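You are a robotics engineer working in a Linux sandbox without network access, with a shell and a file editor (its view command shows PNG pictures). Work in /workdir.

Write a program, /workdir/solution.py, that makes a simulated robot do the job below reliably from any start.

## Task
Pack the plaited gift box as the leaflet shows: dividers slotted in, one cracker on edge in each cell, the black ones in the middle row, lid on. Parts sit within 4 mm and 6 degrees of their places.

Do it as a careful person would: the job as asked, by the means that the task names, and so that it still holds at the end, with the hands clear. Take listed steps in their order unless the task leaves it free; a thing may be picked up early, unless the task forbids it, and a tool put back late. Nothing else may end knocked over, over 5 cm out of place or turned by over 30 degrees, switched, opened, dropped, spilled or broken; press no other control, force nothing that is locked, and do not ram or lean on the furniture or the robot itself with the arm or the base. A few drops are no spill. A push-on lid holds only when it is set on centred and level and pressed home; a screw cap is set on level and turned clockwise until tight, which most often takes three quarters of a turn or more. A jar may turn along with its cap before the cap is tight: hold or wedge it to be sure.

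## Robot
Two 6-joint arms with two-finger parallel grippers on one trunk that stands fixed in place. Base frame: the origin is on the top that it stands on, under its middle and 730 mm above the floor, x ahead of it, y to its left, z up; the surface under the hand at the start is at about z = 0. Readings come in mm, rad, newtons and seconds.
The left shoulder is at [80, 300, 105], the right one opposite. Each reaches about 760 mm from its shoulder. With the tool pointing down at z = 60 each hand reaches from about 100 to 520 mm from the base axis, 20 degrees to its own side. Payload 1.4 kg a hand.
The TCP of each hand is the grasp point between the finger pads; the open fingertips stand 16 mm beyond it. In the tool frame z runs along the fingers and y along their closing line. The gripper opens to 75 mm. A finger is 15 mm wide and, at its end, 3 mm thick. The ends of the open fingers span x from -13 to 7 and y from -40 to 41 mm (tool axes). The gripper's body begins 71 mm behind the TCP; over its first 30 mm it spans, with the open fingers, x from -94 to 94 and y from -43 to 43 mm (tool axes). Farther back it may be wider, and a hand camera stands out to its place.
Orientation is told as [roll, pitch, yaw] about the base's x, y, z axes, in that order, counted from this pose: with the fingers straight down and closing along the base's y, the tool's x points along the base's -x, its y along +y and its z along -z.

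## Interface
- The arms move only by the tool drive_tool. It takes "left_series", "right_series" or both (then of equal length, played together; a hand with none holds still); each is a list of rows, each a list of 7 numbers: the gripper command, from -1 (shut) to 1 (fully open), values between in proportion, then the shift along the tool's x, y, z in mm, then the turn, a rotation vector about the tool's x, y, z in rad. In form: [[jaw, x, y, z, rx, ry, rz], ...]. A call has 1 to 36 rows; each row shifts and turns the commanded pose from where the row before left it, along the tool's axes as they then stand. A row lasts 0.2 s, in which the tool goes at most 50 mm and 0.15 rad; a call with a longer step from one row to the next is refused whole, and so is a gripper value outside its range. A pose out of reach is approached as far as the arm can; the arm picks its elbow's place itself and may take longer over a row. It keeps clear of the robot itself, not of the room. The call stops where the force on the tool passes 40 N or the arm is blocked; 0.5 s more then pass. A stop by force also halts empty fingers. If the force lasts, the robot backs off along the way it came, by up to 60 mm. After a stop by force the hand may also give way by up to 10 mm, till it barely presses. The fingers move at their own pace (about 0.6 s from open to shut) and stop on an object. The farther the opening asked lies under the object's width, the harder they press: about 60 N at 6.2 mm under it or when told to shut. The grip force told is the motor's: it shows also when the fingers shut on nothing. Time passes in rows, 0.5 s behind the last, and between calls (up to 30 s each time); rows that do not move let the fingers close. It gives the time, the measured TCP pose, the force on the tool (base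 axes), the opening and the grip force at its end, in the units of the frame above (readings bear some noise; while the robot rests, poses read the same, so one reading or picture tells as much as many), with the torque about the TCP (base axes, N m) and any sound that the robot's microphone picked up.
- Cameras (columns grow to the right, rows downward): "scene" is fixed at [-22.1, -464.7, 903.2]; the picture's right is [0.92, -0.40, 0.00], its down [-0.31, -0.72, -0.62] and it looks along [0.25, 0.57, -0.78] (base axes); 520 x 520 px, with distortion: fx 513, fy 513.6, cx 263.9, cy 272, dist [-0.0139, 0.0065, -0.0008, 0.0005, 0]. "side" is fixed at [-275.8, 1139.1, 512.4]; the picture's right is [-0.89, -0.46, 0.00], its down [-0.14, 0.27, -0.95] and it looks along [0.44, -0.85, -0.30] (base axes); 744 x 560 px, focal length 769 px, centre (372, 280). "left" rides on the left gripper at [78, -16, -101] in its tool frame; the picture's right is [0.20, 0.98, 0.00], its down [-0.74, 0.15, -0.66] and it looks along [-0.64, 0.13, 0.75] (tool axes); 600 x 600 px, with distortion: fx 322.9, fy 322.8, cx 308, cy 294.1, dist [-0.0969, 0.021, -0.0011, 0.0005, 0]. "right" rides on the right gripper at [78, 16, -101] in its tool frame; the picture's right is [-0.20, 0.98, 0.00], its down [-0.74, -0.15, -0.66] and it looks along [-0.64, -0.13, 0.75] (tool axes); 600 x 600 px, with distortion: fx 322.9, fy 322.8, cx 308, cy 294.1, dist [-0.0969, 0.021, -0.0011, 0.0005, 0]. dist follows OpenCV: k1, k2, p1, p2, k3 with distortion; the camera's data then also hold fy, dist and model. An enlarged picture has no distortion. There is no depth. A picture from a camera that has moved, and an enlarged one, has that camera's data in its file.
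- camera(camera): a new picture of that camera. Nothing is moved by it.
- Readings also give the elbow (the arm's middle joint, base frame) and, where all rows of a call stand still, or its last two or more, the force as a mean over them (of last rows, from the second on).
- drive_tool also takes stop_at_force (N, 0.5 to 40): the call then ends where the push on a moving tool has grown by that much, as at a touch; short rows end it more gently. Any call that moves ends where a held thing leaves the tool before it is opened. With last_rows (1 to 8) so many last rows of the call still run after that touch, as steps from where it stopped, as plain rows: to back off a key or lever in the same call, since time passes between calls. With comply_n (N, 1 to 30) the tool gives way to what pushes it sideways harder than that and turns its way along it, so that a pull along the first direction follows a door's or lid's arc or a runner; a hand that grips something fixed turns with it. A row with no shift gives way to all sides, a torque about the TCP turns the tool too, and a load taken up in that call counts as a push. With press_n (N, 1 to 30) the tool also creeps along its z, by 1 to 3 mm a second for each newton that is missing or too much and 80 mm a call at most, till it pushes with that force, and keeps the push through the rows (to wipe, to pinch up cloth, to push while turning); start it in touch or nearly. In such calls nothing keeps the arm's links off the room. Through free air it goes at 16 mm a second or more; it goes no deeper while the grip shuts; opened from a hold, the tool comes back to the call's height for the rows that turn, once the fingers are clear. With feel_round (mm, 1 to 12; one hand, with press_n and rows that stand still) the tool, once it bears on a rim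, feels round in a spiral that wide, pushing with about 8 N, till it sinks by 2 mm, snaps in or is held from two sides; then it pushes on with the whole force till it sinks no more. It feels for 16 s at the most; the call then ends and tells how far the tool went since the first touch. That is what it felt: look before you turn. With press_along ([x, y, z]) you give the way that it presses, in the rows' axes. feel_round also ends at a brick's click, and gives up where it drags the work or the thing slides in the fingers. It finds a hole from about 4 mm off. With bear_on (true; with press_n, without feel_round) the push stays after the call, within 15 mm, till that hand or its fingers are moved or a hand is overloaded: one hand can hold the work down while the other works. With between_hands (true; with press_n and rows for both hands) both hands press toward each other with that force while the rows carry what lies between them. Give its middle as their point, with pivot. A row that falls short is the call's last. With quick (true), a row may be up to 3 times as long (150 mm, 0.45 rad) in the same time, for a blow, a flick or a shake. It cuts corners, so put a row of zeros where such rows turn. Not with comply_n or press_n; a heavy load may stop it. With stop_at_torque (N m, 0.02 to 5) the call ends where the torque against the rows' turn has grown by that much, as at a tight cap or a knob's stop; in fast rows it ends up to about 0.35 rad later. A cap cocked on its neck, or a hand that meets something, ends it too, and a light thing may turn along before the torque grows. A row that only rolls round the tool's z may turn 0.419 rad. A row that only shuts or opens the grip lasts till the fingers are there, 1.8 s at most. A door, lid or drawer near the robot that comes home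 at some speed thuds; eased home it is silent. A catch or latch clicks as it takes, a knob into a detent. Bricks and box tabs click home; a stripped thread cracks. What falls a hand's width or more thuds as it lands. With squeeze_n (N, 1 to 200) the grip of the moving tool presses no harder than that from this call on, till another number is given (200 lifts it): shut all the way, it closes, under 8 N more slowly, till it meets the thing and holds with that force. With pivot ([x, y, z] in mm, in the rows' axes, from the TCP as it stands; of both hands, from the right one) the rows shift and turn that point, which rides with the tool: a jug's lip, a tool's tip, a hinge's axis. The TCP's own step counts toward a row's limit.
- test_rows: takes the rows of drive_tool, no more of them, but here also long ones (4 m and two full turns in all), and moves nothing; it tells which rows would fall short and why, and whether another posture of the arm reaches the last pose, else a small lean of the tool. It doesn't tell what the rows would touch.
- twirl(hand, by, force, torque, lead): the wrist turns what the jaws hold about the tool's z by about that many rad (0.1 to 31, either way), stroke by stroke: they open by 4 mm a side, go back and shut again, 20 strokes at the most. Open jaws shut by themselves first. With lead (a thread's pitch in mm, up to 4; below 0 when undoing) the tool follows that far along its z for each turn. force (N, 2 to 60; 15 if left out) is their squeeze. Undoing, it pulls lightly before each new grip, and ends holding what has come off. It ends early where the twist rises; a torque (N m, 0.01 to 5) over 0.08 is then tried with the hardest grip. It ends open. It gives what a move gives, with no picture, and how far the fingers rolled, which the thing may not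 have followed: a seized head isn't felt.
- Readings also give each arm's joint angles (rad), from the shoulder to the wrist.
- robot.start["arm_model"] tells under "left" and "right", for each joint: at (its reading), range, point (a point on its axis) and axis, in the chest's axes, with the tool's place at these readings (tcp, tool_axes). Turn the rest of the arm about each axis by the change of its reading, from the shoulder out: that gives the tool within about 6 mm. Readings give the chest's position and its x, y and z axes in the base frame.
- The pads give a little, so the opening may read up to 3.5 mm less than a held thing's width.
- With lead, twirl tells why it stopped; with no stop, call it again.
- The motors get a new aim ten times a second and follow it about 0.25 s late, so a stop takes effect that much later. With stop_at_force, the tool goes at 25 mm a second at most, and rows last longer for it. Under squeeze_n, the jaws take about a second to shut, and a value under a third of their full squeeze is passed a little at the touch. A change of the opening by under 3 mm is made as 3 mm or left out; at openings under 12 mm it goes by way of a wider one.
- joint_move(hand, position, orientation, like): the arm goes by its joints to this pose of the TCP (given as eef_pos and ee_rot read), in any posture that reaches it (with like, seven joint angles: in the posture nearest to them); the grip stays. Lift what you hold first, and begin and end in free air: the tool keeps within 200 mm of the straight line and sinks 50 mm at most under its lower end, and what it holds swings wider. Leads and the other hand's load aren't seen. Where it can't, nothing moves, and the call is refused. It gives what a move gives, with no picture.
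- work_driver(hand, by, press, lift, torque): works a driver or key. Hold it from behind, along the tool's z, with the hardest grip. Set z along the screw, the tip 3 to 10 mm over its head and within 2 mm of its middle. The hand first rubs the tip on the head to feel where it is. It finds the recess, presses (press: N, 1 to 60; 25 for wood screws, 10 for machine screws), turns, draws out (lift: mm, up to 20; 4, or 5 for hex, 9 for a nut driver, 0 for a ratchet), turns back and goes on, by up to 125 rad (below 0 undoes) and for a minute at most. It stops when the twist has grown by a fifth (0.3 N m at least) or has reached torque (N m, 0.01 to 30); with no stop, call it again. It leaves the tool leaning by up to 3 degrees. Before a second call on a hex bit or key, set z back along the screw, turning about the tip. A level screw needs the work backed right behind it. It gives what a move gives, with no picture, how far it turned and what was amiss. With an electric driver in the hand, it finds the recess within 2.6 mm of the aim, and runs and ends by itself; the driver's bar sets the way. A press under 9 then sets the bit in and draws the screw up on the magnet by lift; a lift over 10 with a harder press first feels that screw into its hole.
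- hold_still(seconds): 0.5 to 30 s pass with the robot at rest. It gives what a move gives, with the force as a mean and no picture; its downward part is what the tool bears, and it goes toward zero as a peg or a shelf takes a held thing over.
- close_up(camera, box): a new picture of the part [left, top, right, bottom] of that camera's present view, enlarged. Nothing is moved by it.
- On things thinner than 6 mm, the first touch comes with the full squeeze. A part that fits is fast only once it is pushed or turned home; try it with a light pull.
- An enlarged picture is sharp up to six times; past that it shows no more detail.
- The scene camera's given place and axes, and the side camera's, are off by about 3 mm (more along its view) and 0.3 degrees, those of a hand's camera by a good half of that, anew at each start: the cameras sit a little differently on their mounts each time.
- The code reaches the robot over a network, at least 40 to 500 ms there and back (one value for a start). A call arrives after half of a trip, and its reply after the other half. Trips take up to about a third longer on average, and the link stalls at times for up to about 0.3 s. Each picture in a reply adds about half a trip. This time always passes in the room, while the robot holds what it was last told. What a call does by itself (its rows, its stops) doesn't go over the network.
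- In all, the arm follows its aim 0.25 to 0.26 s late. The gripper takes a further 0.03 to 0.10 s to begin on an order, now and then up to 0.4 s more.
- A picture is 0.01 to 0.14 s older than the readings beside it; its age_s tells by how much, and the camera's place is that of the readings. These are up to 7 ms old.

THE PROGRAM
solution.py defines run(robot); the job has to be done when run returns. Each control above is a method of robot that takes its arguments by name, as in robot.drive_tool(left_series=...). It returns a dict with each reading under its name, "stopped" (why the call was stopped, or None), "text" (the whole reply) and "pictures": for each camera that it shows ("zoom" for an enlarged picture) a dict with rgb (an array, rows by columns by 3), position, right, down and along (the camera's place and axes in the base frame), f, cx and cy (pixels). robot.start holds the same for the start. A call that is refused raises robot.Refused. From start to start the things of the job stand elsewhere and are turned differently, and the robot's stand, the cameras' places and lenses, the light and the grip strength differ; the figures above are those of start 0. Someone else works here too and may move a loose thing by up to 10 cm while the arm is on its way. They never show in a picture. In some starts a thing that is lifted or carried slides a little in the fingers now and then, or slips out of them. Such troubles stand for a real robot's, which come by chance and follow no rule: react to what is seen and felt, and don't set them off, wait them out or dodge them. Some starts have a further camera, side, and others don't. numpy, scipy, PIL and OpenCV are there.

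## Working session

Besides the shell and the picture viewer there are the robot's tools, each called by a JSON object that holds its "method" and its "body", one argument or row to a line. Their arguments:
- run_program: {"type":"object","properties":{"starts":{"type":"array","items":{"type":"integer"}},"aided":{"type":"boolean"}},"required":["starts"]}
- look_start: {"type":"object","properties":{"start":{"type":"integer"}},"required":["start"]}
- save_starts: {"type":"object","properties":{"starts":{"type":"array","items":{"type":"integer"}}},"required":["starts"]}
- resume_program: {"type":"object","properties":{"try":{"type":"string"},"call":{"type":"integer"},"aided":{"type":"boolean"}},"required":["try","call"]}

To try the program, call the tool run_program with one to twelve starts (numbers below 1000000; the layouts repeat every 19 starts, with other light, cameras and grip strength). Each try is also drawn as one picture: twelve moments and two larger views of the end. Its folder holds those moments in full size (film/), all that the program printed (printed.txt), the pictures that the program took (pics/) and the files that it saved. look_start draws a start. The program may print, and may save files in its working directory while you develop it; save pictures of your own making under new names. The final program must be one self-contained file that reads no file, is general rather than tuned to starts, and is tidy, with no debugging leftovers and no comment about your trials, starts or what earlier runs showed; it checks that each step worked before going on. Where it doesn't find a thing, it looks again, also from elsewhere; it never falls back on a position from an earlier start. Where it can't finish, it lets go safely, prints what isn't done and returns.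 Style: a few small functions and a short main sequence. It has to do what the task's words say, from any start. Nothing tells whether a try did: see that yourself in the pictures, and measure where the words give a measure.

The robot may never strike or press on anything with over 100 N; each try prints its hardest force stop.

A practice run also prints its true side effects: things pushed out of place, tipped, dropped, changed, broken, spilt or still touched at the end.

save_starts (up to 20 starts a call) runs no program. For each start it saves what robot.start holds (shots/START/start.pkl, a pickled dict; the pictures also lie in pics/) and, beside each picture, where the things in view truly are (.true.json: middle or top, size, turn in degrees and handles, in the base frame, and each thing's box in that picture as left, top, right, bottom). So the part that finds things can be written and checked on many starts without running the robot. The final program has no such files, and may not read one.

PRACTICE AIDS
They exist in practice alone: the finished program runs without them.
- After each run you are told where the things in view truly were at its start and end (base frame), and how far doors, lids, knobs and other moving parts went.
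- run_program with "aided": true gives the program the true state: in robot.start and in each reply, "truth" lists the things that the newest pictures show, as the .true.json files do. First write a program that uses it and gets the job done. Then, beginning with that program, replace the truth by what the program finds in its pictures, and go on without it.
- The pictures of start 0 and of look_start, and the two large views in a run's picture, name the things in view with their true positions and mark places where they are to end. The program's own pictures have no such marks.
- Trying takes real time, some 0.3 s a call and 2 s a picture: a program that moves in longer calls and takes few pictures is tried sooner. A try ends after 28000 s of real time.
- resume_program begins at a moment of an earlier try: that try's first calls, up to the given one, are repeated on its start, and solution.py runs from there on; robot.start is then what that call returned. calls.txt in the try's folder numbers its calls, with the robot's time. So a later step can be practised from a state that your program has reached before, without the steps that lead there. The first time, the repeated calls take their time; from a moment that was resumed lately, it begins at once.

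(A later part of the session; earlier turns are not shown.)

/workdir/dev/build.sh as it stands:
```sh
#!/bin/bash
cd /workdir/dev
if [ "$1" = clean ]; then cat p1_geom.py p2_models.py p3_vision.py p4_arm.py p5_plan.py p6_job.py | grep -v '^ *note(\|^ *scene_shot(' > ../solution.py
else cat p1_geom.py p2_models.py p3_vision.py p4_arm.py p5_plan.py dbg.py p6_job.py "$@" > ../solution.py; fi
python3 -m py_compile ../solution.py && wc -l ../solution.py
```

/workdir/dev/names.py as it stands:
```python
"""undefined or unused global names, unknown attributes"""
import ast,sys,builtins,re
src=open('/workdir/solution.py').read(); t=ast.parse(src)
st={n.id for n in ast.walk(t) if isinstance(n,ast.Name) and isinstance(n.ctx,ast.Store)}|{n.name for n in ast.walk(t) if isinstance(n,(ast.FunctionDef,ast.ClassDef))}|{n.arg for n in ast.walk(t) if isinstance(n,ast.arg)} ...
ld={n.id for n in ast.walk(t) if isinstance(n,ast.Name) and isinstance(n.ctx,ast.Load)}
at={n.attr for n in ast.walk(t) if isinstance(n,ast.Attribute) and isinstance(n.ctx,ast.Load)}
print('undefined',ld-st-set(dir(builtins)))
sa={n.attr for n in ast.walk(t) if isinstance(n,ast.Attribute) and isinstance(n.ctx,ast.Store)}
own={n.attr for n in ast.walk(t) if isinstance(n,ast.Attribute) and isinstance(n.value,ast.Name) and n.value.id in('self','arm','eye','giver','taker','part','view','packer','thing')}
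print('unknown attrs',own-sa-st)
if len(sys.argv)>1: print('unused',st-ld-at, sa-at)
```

```bash
cd /workdir; dev/build.sh clean; python3 dev/names.py u; sed -n 1,560p solution.py
```

```text
1462 ../solution.py
undefined set()
unknown attrs {'args'}
unused {None, '__str__', 'run', '_'} set()
"""Packs the plaited gift box: long dividers, short divider, black, yellow and pink crackers, lid.

Every thing has a small model of coloured convex parts. The scene camera finds the things; the hand
camera fits the same models before each grip and while a part is lowered, because the arm's own
readings are too rough for the slots. Lengths are in mm, angles in rad, poses are 4 x 4 matrices.
"""
import collections
import contextlib
import functools
import itertools

import cv2
import numpy as np
from scipy.ndimage import gaussian_filter1d
from scipy.spatial import ConvexHull, KDTree
from scipy.spatial.transform import Rotation

inv = np.linalg.inv
norm = np.linalg.norm


class Hopeless(Exception):
    """The job cannot be finished."""


class Trouble(Exception):
    """A step did not work out, but may do so at another attempt."""


class Lost(Trouble):
    """The thing given as its argument is not where it was last seen."""

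    def __str__(self):
        return f'the {self.args[0].name} cannot be seen where expected'


class Slipped(Trouble):
    """The part has left the fingers, at the spot given as its argument."""

    def __str__(self):
        return 'it slips out of the fingers'


# ---------------------------------------------------------------- poses

def frame(shift=(0, 0, 0), turn=(0, 0, 0)):
    pose = np.eye(4)
    pose[:3, :3] = cv2.Rodrigues(np.array(turn, float))[0]
    pose[:3, 3] = shift
    return pose


def upright(shift, yaw):
    return frame(shift, (0, 0, yaw))


def above(pose, height):
    return frame((0, 0, height)) @ pose


def turn_of(pose):
    return Rotation.from_matrix(pose[:3, :3]).as_rotvec()


def yaw_of(pose):
    return np.arctan2(pose[1, 0], pose[0, 0])


def levelled(pose, height=0.0):
    return upright((*pose[:2, 3], height), yaw_of(pose))


def mapped(pose, points):
    return np.asarray(points, float) @ pose[:3, :3].T + pose[:3, 3]


def gap(pose, other, points):
    """How far these points of a thing at pose lie from those at the other pose, at most."""
    return norm(mapped(pose, points) - mapped(other, points), axis=1).max()


def frames(shifts, turns):
    poses = np.tile(np.eye(4), (len(shifts), 1, 1))
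    poses[:, :3, 3], poses[:, :3, :3] = shifts, turns.as_matrix()
    return poses


def scatter(spot, reach, count):
    """Poses turned anyhow, within reach of a spot."""
    random = np.random.default_rng(0)
    return frames(spot + random.uniform(-1, 1, (count, 3)) * reach, Rotation.random(count, random))


BOTH_WAYS = (np.eye(4), upright((0, 0, 0), np.pi))
DOWN, NOWHERE = frame(turn=(0, np.pi, 0)), frame((0, 0, 5000))


# ---------------------------------------------------------------- models of the things

# Colours are log(red / green), log(green / blue) and a quarter of log(green).
COLOUR = {name: np.array(value) for name, value in dict(
    table=(0.25, 0.22, 1.12), straw=(0.14, 0.42, 1.28), red=(0.85, 0.20, 1.02), cream=(0.05, 0.11, 1.30),
    brown=(0.42, 0.45, 1.18), oak=(0.30, 0.36, 1.13), black=(0.35, 0.03, 0.95), yellow=(0.15, 0.55, 1.30),
    pink=(0.50, 0.12, 1.25), grey=(0.02, 0.0, 1.03), dark=(0.25, 0.22, 0.9), shade=(0.30, 0.30, 0.85)).items()}
MIX = np.float32([[1, 0, 0], [-1, 1, 0.25], [0, -1, 0]])

# How a part looks, in evened colours and grain: the mean and the spread.
LOOKS = {'black': ((0.40, 0.14, -0.45, -0.10), (0.055, 0.075, 0.10, 0.06)),
         'yellow': ((0.31, 0.73, -0.04, -0.105), (0.075, 0.10, 0.115, 0.045)),
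         'pink': ((0.75, 0.26, -0.12, -0.11), (0.14, 0.065, 0.115, 0.04)),
         'long': ((0.18, 0.31, 0.03, -0.225), (0.065, 0.10, 0.17, 0.075)),
         'short': ((0.50, 0.43, -0.28, -0.2), (0.045, 0.065, 0.10, 0.05)),
         'lid': ((0.38, 0.53, -0.04, -0.16), (0.17, 0.09, 0.16, 0.045))}


def faces(hull):
    return np.unique(hull.equations.round(5) + 0.0, axis=0).astype(np.float32)


def skin(hull, count):
    """Points spread evenly over a hull, and their normals."""
    facets = hull.points[hull.simplices]
    areas = norm(np.cross(facets[:, 1] - facets[:, 0], facets[:, 2] - facets[:, 0]), axis=1)
    shares = (np.arange(int(count))[:, None] * (0.8192, 0.6710, 0.5497) + 0.5) % 1
    index = np.searchsorted(np.cumsum(areas) / areas.sum(), shares[:, 0])
    a, b = np.sqrt(shares[:, 1:2]), shares[:, 2:]
    return (1 - a) * facets[index, 0] + a * (1 - b) * facets[index, 1] + a * b * facets[index, 2], hull.equations[index, :3]


class Shape:
    """Convex parts with their colours, points along their edges and round their red tiles, and a cloud all over them."""

    def __init__(self, parts, tiles=()):
        self.corners = np.vstack([corners for corners, _ in parts])
        self.middle = (self.corners.min(0) + self.corners.max(0)) / 2
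        self.parts, edges, skins = [], [], []
        for corners, colour in parts:
            hull = ConvexHull(corners)
            planes = hull.equations
            self.parts.append((faces(hull), COLOUR[colour]))
            skins.append(skin(hull, hull.area / 50)[0])
            edges += [(*corners[np.intersect1d(hull.simplices[i], hull.simplices[j])], np.zeros(3))
                      for i, row in enumerate(hull.neighbors) for j in row
                      if j > i and planes[i, :3] @ planes[j, :3] < 0.99]
        edges += [(tile[i - 1], tile[i], (tile[i - 2] - tile[i - 1]) / 2) for tile in tiles for i in range(4)]
        marks = []
        for a, b, inward in edges:
            count = max(3, int(norm(b - a) / 3))
            marks += [(a + (b - a) * (i + 0.5) / count, (b - a) / norm(b - a), inward) for i in range(count)]
        self.points, self.tangents, self.inward = np.array(marks).transpose(1, 0, 2)
        self.cloud = np.vstack([self.points[::2], *skins])


class Thing:
    """A thing at its present pose. Its holder is what it stands in, or the thing itself."""

    def __init__(self, name, shape, pose):
        self.name, self.shape, self.pose, self.holder = name, shape, pose, self

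    def corners(self):
        return mapped(self.pose, self.shape.corners)

    def middle(self):
        return mapped(self.pose, self.shape.middle)


def cuboid(x, y, z):
    return np.array(list(itertools.product(x, y, z)), float)


def slab(a, b, z):
    return cuboid((-a, a), (-b, b), z)


def walls(a, b, thick, z):
    return [wall for s in (-1, 1) for wall in (cuboid((-a, a), (s * b, s * (b - thick)), z),
                                               cuboid((s * a, s * (a - thick)), (-b, b), z))]


def plate(outline, half=1.5):
    return np.array([(x, y, z) for x, z in outline for y in (-half, half)], float)


def painted(colour, solids):
    return [(solid, colour) for solid in solids]


def red_tiles(corner, across, up, columns, rows, phase=1):
    """The whole red tiles of a twill panel: the third strip from each side; on walls only the level ones."""
    spans = [(i, j, 2, 1) for j in (2, rows - 3) for i in range(columns - 1) if (i - j) % 4 == phase]
    if rows > 8:
        spans = [span for span in spans if 2 < span[0] < columns - 4]
        spans += [(i, j, 1, 2) for i in (2, columns - 3) for j in range(3, rows - 4) if (i - j + 1) % 4 == phase]
    steps = np.array([np.divide(across, columns), np.divide(up, rows)])
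    return [corner + np.array([(i, j), (i + w, j), (i + w, j + h), (i, j + h)]) @ steps for i, j, w, h in spans]


def wall_tiles(a, b, thick, z, columns, inside=False):
    """Red tiles on the outer or the inner faces of four walls."""
    x, y, up = (thick - a, thick - b, z[1] - z[0]) if inside else (a, b, z[1] - z[0])
    return [tile for s in (-1, 1) for tile in
            red_tiles((-a * s, -y * s, z[0]), (2 * a * s, 0, 0), (0, 0, up), columns[0], 8)
            + red_tiles((-x * s, (b - thick) * s, z[0]), (0, 2 * (thick - b) * s, 0), (0, 0, up), columns[1], 8)]


TABLE_MIDDLE, TABLE_REACH = np.array([305, 0, 30]), np.array([245, 750, 30])
FLOOR, LEDGE, RIM, RADIUS = 9.5, 41.0, 58.0, 33.5
JIG = Shape(painted('oak', [slab(104.5, 76, (0, 6))] + [stop * (s, s, 1) for s in (-1, 1) for stop in (
    cuboid((-59, 59), (56, 75.5), (6, 18)), cuboid((84, 103), (-39.5, 39.5), (6, 18)))]))
BOX = Shape(painted('straw', walls(83, 55, 4, (6, RIM)) + walls(88, 60, 5, (LEDGE - 6, LEDGE)) + [slab(82, 54, (6, FLOOR))]),
            red_tiles((-83, -55, FLOOR), (166, 0, 0), (0, 110, 0), 28, 18, phase=3)
            + wall_tiles(83.25, 55.25, 4.25, (FLOOR, 57.3), (28, 17)) + wall_tiles(83, 55, 4, (FLOOR, 57.3), (28, 17), inside=True))
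LID = Shape(painted('straw', [slab(87, 59, (0, 47)), slab(38.5, 8, (59, 71))]
                    + [cuboid((22 * s, 34 * s), (-6, 6), (47, 59)) for s in (-1, 1)]),
            red_tiles((-87, -59, 47.25), (174, 0, 0), (0, 118, 0), 29, 20) + wall_tiles(87.25, 59.25, 3.25, (-0.5, 43.5), (29, 19)))
LONG = Shape(painted('cream', [plate([(2, 0), (75, 0), (78, 3), (78, 41), (75, 44), (5, 44), (2, 40)]) * (s, 1, 1)
                               for s in (-1, 1)] + [slab(2, 1.5, (0, 22))]))
SHORT = Shape(painted('brown', [plate([(-50, 22), (50, 22), (50, 41), (47, 44), (-47, 44), (-50, 41)]),
                                slab(15.5, 1.5, (0, 22))]
                      + [plate([(19.5, 0), (47, 0), (50, 3), (50, 22), (19.5, 22)]) * (s, 1, 1) for s in (-1, 1)]))
BLOCK = Shape(painted('oak', [cuboid((-50, 50), y, (0, 16.2)) * (1, s, 1) for y in ((2, 36), (40, 55)) for s in (-1, 1)])
              + painted('shade', [slab(49, 2, (0, 14)) + (0, y, 0) for y in (-38, 0, 38)]))
STAND = Shape(painted('straw', walls(39.8, 72, 3.9, (0, 34.3)) + [slab(39, 70, (0, 5))]
                      + [slab(39, 1.5, (0, 34.3)) + (0, y, 0) for y in (-42, -14, 14, 42)]))
CIRCLE = np.array([(np.cos(a), np.sin(a)) for a in np.arange(0.5, 12) * np.pi / 6])
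CRACKER = {colour: Shape([(np.vstack([plate(33 * CIRCLE, 6), plate(29 * CIRCLE, 10.5)]), colour)]) for colour in ('black', 'yellow', 'pink')}
DIVIDERS = ('long', 'short')
# The room behind the box that is left to the leaflet's easel.
EASEL = Shape(painted('cream', [np.vstack([cuboid((-220, 220), (260, 420), [0]), cuboid((-220, 220), [420], [245])])]))

# What is sought on the table: how many of it, and the ways in which it may be filled.
SOUGHT = {
    'box': (1, [[('box', BOX, 0, 0), ('jig', JIG, 0, 0)]]),
    'lid': (1, [[('lid', LID, 0, 0)]]),
    'stand': (2, [[('stand', STAND, 0, 0)] + [(colour, CRACKER[colour], y, 5 + RADIUS) for colour, y in zip(CRACKER, places)]
                  for places in ((-56, 0, 56), (0, 56, -56), (-56, 56, 0))]),
    'block': (1, [[('block', BLOCK, 0, 0), ('short', SHORT, -38, 5), ('long', LONG, 0, 5), ('long', LONG, 38, 5)]])}

ACROSS = upright((0, 0, FLOOR), np.pi / 2)
# The leaflet's steps: a part's name and its place in the box, whose y points away from the robot.
STEPS = ([('long', frame((0, y, FLOOR))) for y in (17.5, -17.5)] + [('short', ACROSS)]
         + [(colour, frame((x, y, FLOOR + RADIUS))) for colour, y in (('black', 0), ('yellow', 35), ('pink', -35))
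            for x in (-40.25, 40.25)] + [('lid', frame((0, 0, LEDGE)))])

# The places in which a holder keeps a part upright.
SEATS = ([('stand', name, frame((0, y, 5 + RADIUS))) for name in CRACKER for y in range(-56, 57, 28)]
         + [('block', name, frame((0, y, 5))) for name in DIVIDERS for y in (-38, 0, 38)]
         + [('box', other, place) for name, place in STEPS for other in (CRACKER if name in CRACKER else [name])])

# The ways in which a part comes to rest on the table or the box's floor.
RESTS = {'lid': [np.eye(4)], **dict.fromkeys(DIVIDERS, [frame((0, 0, 1.5), (np.pi / 2, 0, 0)), np.eye(4), frame((0, 0, FLOOR))]),
         **dict.fromkeys(CRACKER, [frame((0, 0, 11.5), (np.pi / 2, 0, 0)), frame((0, 0, RADIUS))])}

# A grip, in the part's axes: the hand's pose, its way back, the part's width there, the opening on the way in,
# whether the part can be packed so, and its merit.
Grip = collections.namedtuple('Grip', 'pose back width opening packs merit')


def grips(spots, width, tilts=(-0.3, 0, 0.3), packs=False, merit=0):
    """Grips with the fingertips at these poses, whose y is the closing line and whose z is the way back."""
    return [Grip(way @ spot @ frame(turn=(0, -tilt, 0)) @ DOWN @ frame((1.5, 0, -16)), (way @ spot)[:3, 2], width,
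                 min(width + slack, 75), packs, merit + slack / 30 - abs(tilt - 0.2 * packs))
            for way in BOTH_WAYS for spot in spots for tilt in tilts for slack in (20, 11.5)]


def either_end(x, y, z, turn):
    return [frame((end * x, y, z), turn) @ way for end in (-1, 1) for way in BOTH_WAYS]


def divider_grips(x, z, tilt, half):
    """By the faces from above; else by the edges, square or aslant, or by the faces from below or from an end."""
    return (grips([frame((x, 0, z))], 3, np.arange(-0.1, tilt + 0.01, 0.05), packs=True)
            + grips(either_end(half * 0.72, 5.5, 22, (np.pi / 2, 0, 0)), 44)
            + grips([spot @ frame((0, 0, -14)) for slant in (-0.45, 0.45)
                     for spot in either_end(half * 0.72, 0, 22, (np.pi / 2 + slant, 0, 0))], 42, merit=-0.5)
            + grips(either_end(half * 0.7, 0, 17, (0, np.pi, 0)), 3)
            + grips([frame((half - 18, 0, 22), (0, np.pi / 2, 0)) @ way for way in BOTH_WAYS], 3))


# How a part is handled: its grips, the opening at which it is let go, the height over its place at which it begins
# to enter, and the turns that leave it the same.
Handling = collections.namedtuple('Handling', 'grips release entry spins', defaults=[[np.eye(4)]])
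HANDLING = {'long': Handling(divider_grips(-8, 27, 0.5, 78), 13, 49), 'short': Handling(divider_grips(0, 33, 0.35, 50), 13, 48),
            'lid': Handling(grips([frame((0, 0, 55))], 16, np.arange(-0.1, 0.61, 0.05), packs=True)
                            + grips([frame((0, 57.5, 20), (0, np.pi, 0)) @ way for way in BOTH_WAYS], 3), 30, RIM - LEDGE),
            **dict.fromkeys(CRACKER, Handling(grips([frame((0, 0, 17))], 23, np.arange(-0.35, 0.61, 0.05), packs=True)
                                              + grips([frame((0, 0, 22))], 23, np.arange(-0.3, 0.61, 0.1), packs=True, merit=-0.4)
                                              + grips([frame((0, 9, 0), (np.pi / 2, 0, 0))], 68), 27, 44,
                                              [frame(turn=(0, turn, 0)) for turn in np.arange(12) * np.pi / 6]))}

# The lid goes on with one corner first: its height, how far it stands out at that corner, and its share of the slant.
LID_WAY = [(height, 1.5, 1) for height in (52, 45, 39, 34, 29, 25, 22)] + [
    (20.5, 0.3, 1), (19, -0.5, 1), (15, -0.5, 1), (11, -0.3, 0.6), (8, 0, 0.2), (5, 0, 0)]
# Where a part is tried again, along and across its place, when it does not go in.
OFFSETS = [(0, 0), (0, 0), (2, 0), (-2, 0), (1, 1.5), (-1, -1.5), (-1, 1.5), (1, -1.5), (3.5, 0), (-3.5, 0)]


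# ---------------------------------------------------------------- seeing

def camera_pose(picture):
    pose = frame(picture['position'])
    pose[:3, :3] = Rotation.from_matrix(np.c_[picture['right'], picture['down'], picture['along']]).as_matrix()
< truncated lines 307-323 >
.../ np.maximum(seen[..., 2:], 1.0)

    def rays(self, pixels):
        return np.c_[pixels, np.ones(len(pixels))] @ inv(self.lens).T @ self.pose[:3, :3].T

    def hide(self, solids):
        for corners in solids:
            if mapped(inv(self.pose), corners)[:, 2].max() > 0:
                cv2.fillConvexPoly(self.clear, cv2.convexHull(self.pixels(corners).clip(-9e3, 9e3).astype(np.int32)), 0)

    def shows(self, pixels):
        return pick(self.clear, pixels, cv2.INTER_NEAREST, cv2.BORDER_CONSTANT) > 0


def pick(image, pixels, blend=cv2.INTER_LINEAR, border=cv2.BORDER_REPLICATE):
    grid = pixels.astype(np.float32).reshape(len(pixels), -1, 2)
    return cv2.remap(image, grid, None, blend, borderMode=border).reshape(pixels.shape[:-1] + image.shape[2:])


def cast(view, things, pixels):
    """Depth and colour that the models give at these pixels."""
    rays = view.rays(pixels)
    depth = np.full(len(rays), np.inf, np.float32)
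    colour = np.tile(COLOUR['table'], (len(rays), 1))
    for thing in things:
        axes = thing.pose[:3, :3]
        eye, local = (view.pose[:3, 3] - thing.pose[:3, 3]) @ axes, (rays @ axes).T.astype(np.float32)
        for planes, paint in thing.shape.parts:
            slope = planes[:, :3] @ local + np.float32(1e-9)
            cross = -(planes[:, :3] @ eye + planes[:, 3]).astype(np.float32)[:, None] / slope
            entries = np.where(slope < 0, cross, 0)
            entry = entries.max(0)
            hit = np.flatnonzero((entry > 0) & (entry < np.where(slope > 0, cross, np.inf).min(0)) & (entry < depth))
            depth[hit], colour[hit] = entry[hit], paint
            colour[hit, 2] += 0.1 * (planes[entries[:, hit].argmax(0), :3] @ axes[2] - 1)
    return depth, colour


def visible_edges(view, group, others):
    """Edge points of the group that should show: place, pixel, tangent, normal and the colour step across."""
    points = np.vstack([mapped(thing.pose, thing.shape.points) for thing in group])
    tangents = np.vstack([thing.shape.tangents @ thing.pose[:3, :3].T for thing in group])
    inward = np.vstack([thing.shape.inward @ thing.pose[:3, :3].T for thing in group])
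    pixels, things = view.pixels(points), [*group, *others]
    keep = view.shows(pixels)
    keep[keep] = cast(view, things, pixels[keep])[0] > (points[keep] - view.pose[:3, 3]) @ view.pose[:3, 2] - 1
    points, pixels, inward = points[keep], pixels[keep], inward[keep]
    along = view.pixels(points + tangents[keep]) - pixels
    normal = along[:, ::-1] * (1, -1) / (norm(along, axis=1, keepdims=True) + 1e-9)
    step = cast(view, things, pixels + 1.2 * normal)[1] - cast(view, things, pixels - 1.2 * normal)[1]
    side = ((view.pixels(points + inward) - pixels) * normal).sum(1, keepdims=True)
    step = np.where(inward.any(1, keepdims=True), np.sign(side) * (abs(side) > 1) * (COLOUR['red'] - COLOUR['straw']), step)
    keep = norm(step, axis=1) > 0.05
    return points[keep], pixels[keep], along[keep], normal[keep], step[keep]


def edge_profiles(view, pixels, along, normal, step, reach):
    """Across each edge point: offsets, the size of the expected colour step there, and how like it that is."""
    offsets = np.arange(-reach - 1, reach + 1.1, 0.5)
    line = pixels[:, None] + normal[:, None] * offsets[:, None]
    colours = sum(pick(view.colours, line + shift * along[:, None]) for shift in (-0.7, 0, 0.7)) / 3
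    change, size = colours[:, 4:] - colours[:, :-4], norm(step, axis=1, keepdims=True)
    strength = np.einsum('nkc,nc->nk', change, step / size).clip(0)
    likeness = np.tanh(2 * strength / np.maximum(size, 0.15)) * strength ** 2 / ((change ** 2).sum(2) + 1e-5)
    return offsets[2:-2], strength, likeness * view.shows(line[:, 2:-2])


def search_edges(offsets, likeness, gain, done, blurs):
    """The best of many small pose changes, each drawn toward the edges near it."""
    rows, squares = np.arange(len(gain)), np.einsum('ni,nj->nij', gain, gain).reshape(-1, 36)
    trials = np.random.default_rng(0).normal(size=(2000, 6)) * 0.8
    for blur, count in zip(blurs, (50, 20, 8)):
        mass = gaussian_filter1d(likeness, 2 * blur, axis=1, mode='constant') + 1e-6
        middle = gaussian_filter1d(likeness * offsets, 2 * blur, axis=1, mode='constant') / mass
        for _ in range(12):
            index = np.rint((trials @ gain.T - offsets[0]) * 2).astype(int).clip(0, len(offsets) - 1)
            index = index[np.argsort(-mass[rows, index].sum(1))[:count]]
            weight, hold = mass[rows, index] / mass[rows, index].mean(1, keepdims=True), 4 * blur ** 2
            trials = np.linalg.solve((weight @ squares).reshape(-1, 6, 6) + hold * np.eye(6),
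                                     ((weight * middle[rows, index]) @ gain - hold * done)[..., None])[..., 0]
    return trials[0]


def settle_edges(offsets, strength, likeness, gain, done):
    """The pose change that lays the edge points on the nearest peaks, by robust least squares."""
    before, here, after = strength[:, :-2], strength[:, 1:-1], strength[:, 2:]
    peak = (here >= after) & (here > before)
    places = offsets[1:-1] + 0.25 * peak * (after - before) / np.maximum(2 * here - after - before, 1e-6)
    change, rows = np.zeros(6), np.arange(len(gain))
    for width in np.repeat(np.geomspace(offsets[-1] / 2, 0.7, 4), 3):
        weights = (likeness[:, 1:-1] * peak / (1 + ((places - (gain @ change)[:, None]) / width) ** 2)) ** 2
        best = weights.argmax(1)
        weighted = gain * weights[rows, best, None]
        change = np.linalg.solve(weighted.T @ gain + np.eye(6), places[rows, best] @ weighted - done)
    return change


def moved(group, motion):
    return [Thing(thing.name, thing.shape, motion @ thing.pose) for thing in group]


def fit(view, group, others, pivot, spread, tries=1, blur=1.5):
    """Lays the group's edges on the picture. Returns the motion that does so and a score from 0 to 1.

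    spread is how far the group may be off, as shifts and turns along the axes of pivot.
    """
    def motion(amount):
        return pivot @ frame(*(amount * spread).reshape(2, 3)) @ inv(pivot)

    def refine(done):
        for stage in range(4):
            now = motion(done)
            points, pixels, along, normal, step = visible_edges(view, moved(group, now), others)
            if len(points) < 12:
                return 0.0, done
            gain = np.array([((view.pixels(mapped(motion(done + nudge) @ inv(now), points)) - pixels) * normal).sum(1)
                             for nudge in 0.01 * np.eye(6)]).T / 0.01
            reach = round(np.clip(2.5 * np.percentile(norm(gain, axis=1), 80), 6, 90) if stage == 0 else blur * (5 - stage))
            offsets, strength, likeness = edge_profiles(view, pixels, along, normal, step, reach)
            weight = np.minimum(norm(step, axis=1, keepdims=True) / 0.25, 1)
            likeness = likeness * weight
            change = (search_edges(offsets, likeness, gain, done, blur * np.array([3.3, 2, 1])) if stage == 0
                      else settle_edges(offsets, strength, likeness, gain, done))
            done = done + change
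        return (likeness * (abs(offsets - (gain @ change)[:, None]) <= blur / 2)).max(1).sum() / weight.sum(), done

    starts = np.random.default_rng(1).normal(size=(tries, 6)) * 0.7 * np.sign(np.arange(tries))[:, None]
    score, done = max(map(refine, starts), key=lambda result: result[0] - 0.001 * result[1] @ result[1])
    return motion(done), score


def resemblance(view, soft, group, others=(), shifts=np.zeros((1, 3))):
    """For each shift of the group, how like its colours the softened picture is there, from -1 to 1."""
    outline = view.pixels(np.vstack([thing.corners() for thing in group]))
    middle, half = (outline.max(0) + outline.min(0)) / 2, np.ptp(outline, axis=0) * 0.55
    pixels = middle + half * ((np.arange(220)[:, None] * (0.7549, 0.5698) + 0.5) % 1 * 2 - 1)
    rays, eye = view.rays(pixels), view.pose[:3, 3]
    depth, colour = cast(view, [*group, *others], pixels)
    points = eye + rays * np.minimum(depth, eye[2] / np.maximum(-rays[:, 2], 0.1))[:, None]
    spots = view.pixels(points + shifts[:, None])
    shown = view.shows(spots)[..., None].astype(np.float32)
    seen, model = (shown * (values - (shown * values).sum(1, keepdims=True) / (shown.sum(1, keepdims=True) + 1e-3))
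                   for values in (pick(soft, spots), colour.astype(np.float32)))
    return 2 * (seen * model).sum((1, 2)) / ((seen ** 2 + model ** 2 + 0.05 * (1 - shown)).sum((1, 2)) + 1e-3)


def scan(view, group, centres, others=()):
    """Seeks an upright group within 100 mm of the centres. Returns its likeliest places as (score, group)."""
    def placed(pose):
        return moved(group, pose @ inv(group[0].pose))

    def refined(pose, reach, tries):
        motion, score = fit(view, placed(pose), others, pose, np.array([reach, reach, 1, 0.004, 0.004, 0.14]), tries)
        guess = placed(levelled(motion @ pose))
        return score + resemblance(view, soft, guess, others)[0] / 4, guess

    distance = norm(np.mean(centres, axis=0) - view.pose[:3, 3])
    soft = cv2.GaussianBlur(view.colours, (0, 0), 3.5 * view.lens[0, 0] / distance)
    shifts, guesses, poses = cuboid(np.arange(-96, 97, 12), np.arange(-96, 97, 12), [0]), [], []
    for centre, yaw in itertools.product(centres, np.arange(24) * np.pi / 12):
        scores = resemblance(view, soft, placed(upright(centre, yaw)), shifts=shifts)
        guesses.append((scores.max(), upright(centre + shifts[scores.argmax()], yaw)))
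    for _, pose in sorted(guesses, key=lambda guess: -guess[0]):
        if all(norm((pose - other)[:2] * (60, 60, 0, 1)) > 35 for other in poses):
            poses.append(pose)
    found = [refined(pose, 8, 2) for pose in poses[:16]]
    best = max(found, key=lambda place: place[0])[1][0].pose
    return found + [refined(best @ way, 20, 5) for way in BOTH_WAYS]


def likely(view, groups, centres, others=()):
    """The groups at those places near the centres where they show well, the best first."""
    places = [place for group in groups for place in scan(view, group, centres, others)]
    return [group for score, group in sorted(places, key=lambda place: -place[0]) if score > 0.32]


def evened(colours):
    """Colours with the cameras' bleaching of bright places undone."""
    return np.log(-np.log(1 - np.exp(colours @ inv(MIX)).clip(1, 258) / 266)) @ MIX


def evidence(view, part, others):
    """At half size: how much each pixel speaks for a part and against the other things, and the depth of those."""
    light = view.colours[..., 2]
    grain = cv2.medianBlur(cv2.GaussianBlur(abs(light - cv2.GaussianBlur(light, (0, 0), 3)), (0, 0), 2), 5)
    seen = np.dstack([evened(cv2.GaussianBlur(view.colours, (0, 0), 1.5)), np.log(9 * grain + 0.05) / 10])[::2, ::2]
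    pixels = 2.0 * np.indices(seen.shape[:2])[::-1].reshape(2, -1).T
    depth, known, rays = (values.reshape(seen.shape[:2] + (-1,)) for values in (*cast(view, others, pixels), view.rays(pixels)))
    ground = view.pose[:3, 3] + rays * np.minimum(depth, view.pose[2, 3] / np.maximum(-rays[..., 2:], 0.01))
    on_table, on_robot = (abs(ground - TABLE_MIDDLE) < TABLE_REACH)[..., :2].all(2), (abs(abs(ground[..., :2]) - (0, 300)) < 120).all(2)
    valid = (view.clear[::2, ::2] > 0) & on_table & ~on_robot
    surfaces, rest = (known @ (100, 10, 20)).round(), np.full(valid.shape, 2.3)
    if valid.any():
        seen[..., :3] -= np.median((seen[..., :3] - evened(known))[valid], axis=0)
    guessed = cast(view, [part], pixels)[0].reshape(valid.shape) < depth[..., 0]
    look, spread = np.array(LOOKS[part.name])
    if (guessed & valid).sum() > 50:
        look = look + (np.median(seen[guessed & valid], axis=0) - look).clip(-spread, spread)
    blown = cv2.GaussianBlur(light, (0, 0), 1.5)[::2, ::2] > np.log(254) / 4

    def likelihood(where, mean, spread, sample):
        """The log of how likely these pixels are on a surface; blown out ones as likely as they are common in its sample."""
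        plain = -5 * np.log1p((((seen[where] - mean) / spread) ** 2).sum(-1) / 6) - np.log(spread).sum()
        return np.where(blown[where], 6.2 + np.log(blown[sample].sum() / (sample.sum() + 20) + 0.02), plain)

    own = likelihood(..., look, spread, guessed & valid)
    bare = valid & (cv2.dilate(np.uint8(guessed), np.ones((3, 3))) == 0)
    for surface in np.unique(surfaces[bare]):
        sample, near = bare & (surfaces == surface), cv2.dilate(np.uint8(surfaces == surface), np.ones((5, 5))) > 0
        mean = np.median(seen[sample], axis=0)
        spread = np.hypot(1.48 * np.median(abs(seen[sample] - mean), axis=0), 0.03)
        rest[near] = np.maximum(rest[near], likelihood(near, mean, spread, sample))
    return view, np.float32(np.dstack([valid * np.tanh((own - rest) / 2), np.minimum(depth, 9e3)]))


def coverage(view, clue, spots, normals, seeds):
    """For each set of points on a hull, how much of the evidence they cover: about -1 to 1 if they are as far off as their seed."""
    rays = spots - view.pose[:3, 3]
    like, behind = pick(clue, view.pixels(spots) / 2, border=cv2.BORDER_CONSTANT).transpose(2, 0, 1)
    area = (-(normals * rays).sum(2)).clip(0) / norm(rays, axis=2) ** 3 * ((seeds - view.pose)[:, None, :3, 3] ** 2).sum(2)
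    return 4 * (like * area * (rays @ view.pose[:3, 2] < behind + 4)).mean(1)


def hunt(clues, shape, seeds, spread, obstacles=()):
    """The pose near one of the seeds at which a shape's outline fits the evidence best, and a score.

    The rows of spread are the shifts and turns by which it may be off. It has to rest on the table or the obstacles.
    """
    hull, random = ConvexHull(shape.corners - shape.middle), np.random.default_rng(0)
    (points, normals), planes = skin(hull, 2000), faces(hull)
    seeds, amounts = np.array(seeds) @ frame(shape.middle), np.zeros((len(seeds), 6))
    for keep, step, count in np.geomspace((min(60 + len(seeds) / 50, 600), 1, 30), (15, 0.05, 2000), 16):
        poses = seeds @ frames((amounts @ spread)[:, :3], Rotation.from_rotvec((amounts @ spread)[:, 3:]))
        lowest = (poses[:, 2, :3] @ hull.points.T).min(1)
        poses[:, 2, 3] = np.maximum(poses[:, 2, 3], -lowest - 1)
        axes, places = poses[:, :3, :3], poses[:, None, :3, 3]
        spots, facing = (vectors[:int(count)] @ axes.transpose(0, 2, 1) for vectors in (points, normals))
        scores = np.mean([coverage(*clue, spots + places, facing, seeds) for clue in clues], axis=0) - 0.0005 * (amounts ** 2).sum(1)
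        if len(obstacles) and len(poses) < 2000:
            room = np.array([(planes[:, :3] @ local.T + planes[:, 3:]).max(0) for local in np.float32((obstacles - places) @ axes)])
            scores -= 0.003 * (-room - 0.5).clip(0, 4).sum(1) + 0.01 * (np.minimum(room.min(1), poses[:, 2, 3] + lowest) - 2).clip(0)
        best = np.repeat(np.resize(np.argsort(-scores)[:int(keep)], int(keep)), 8)
```

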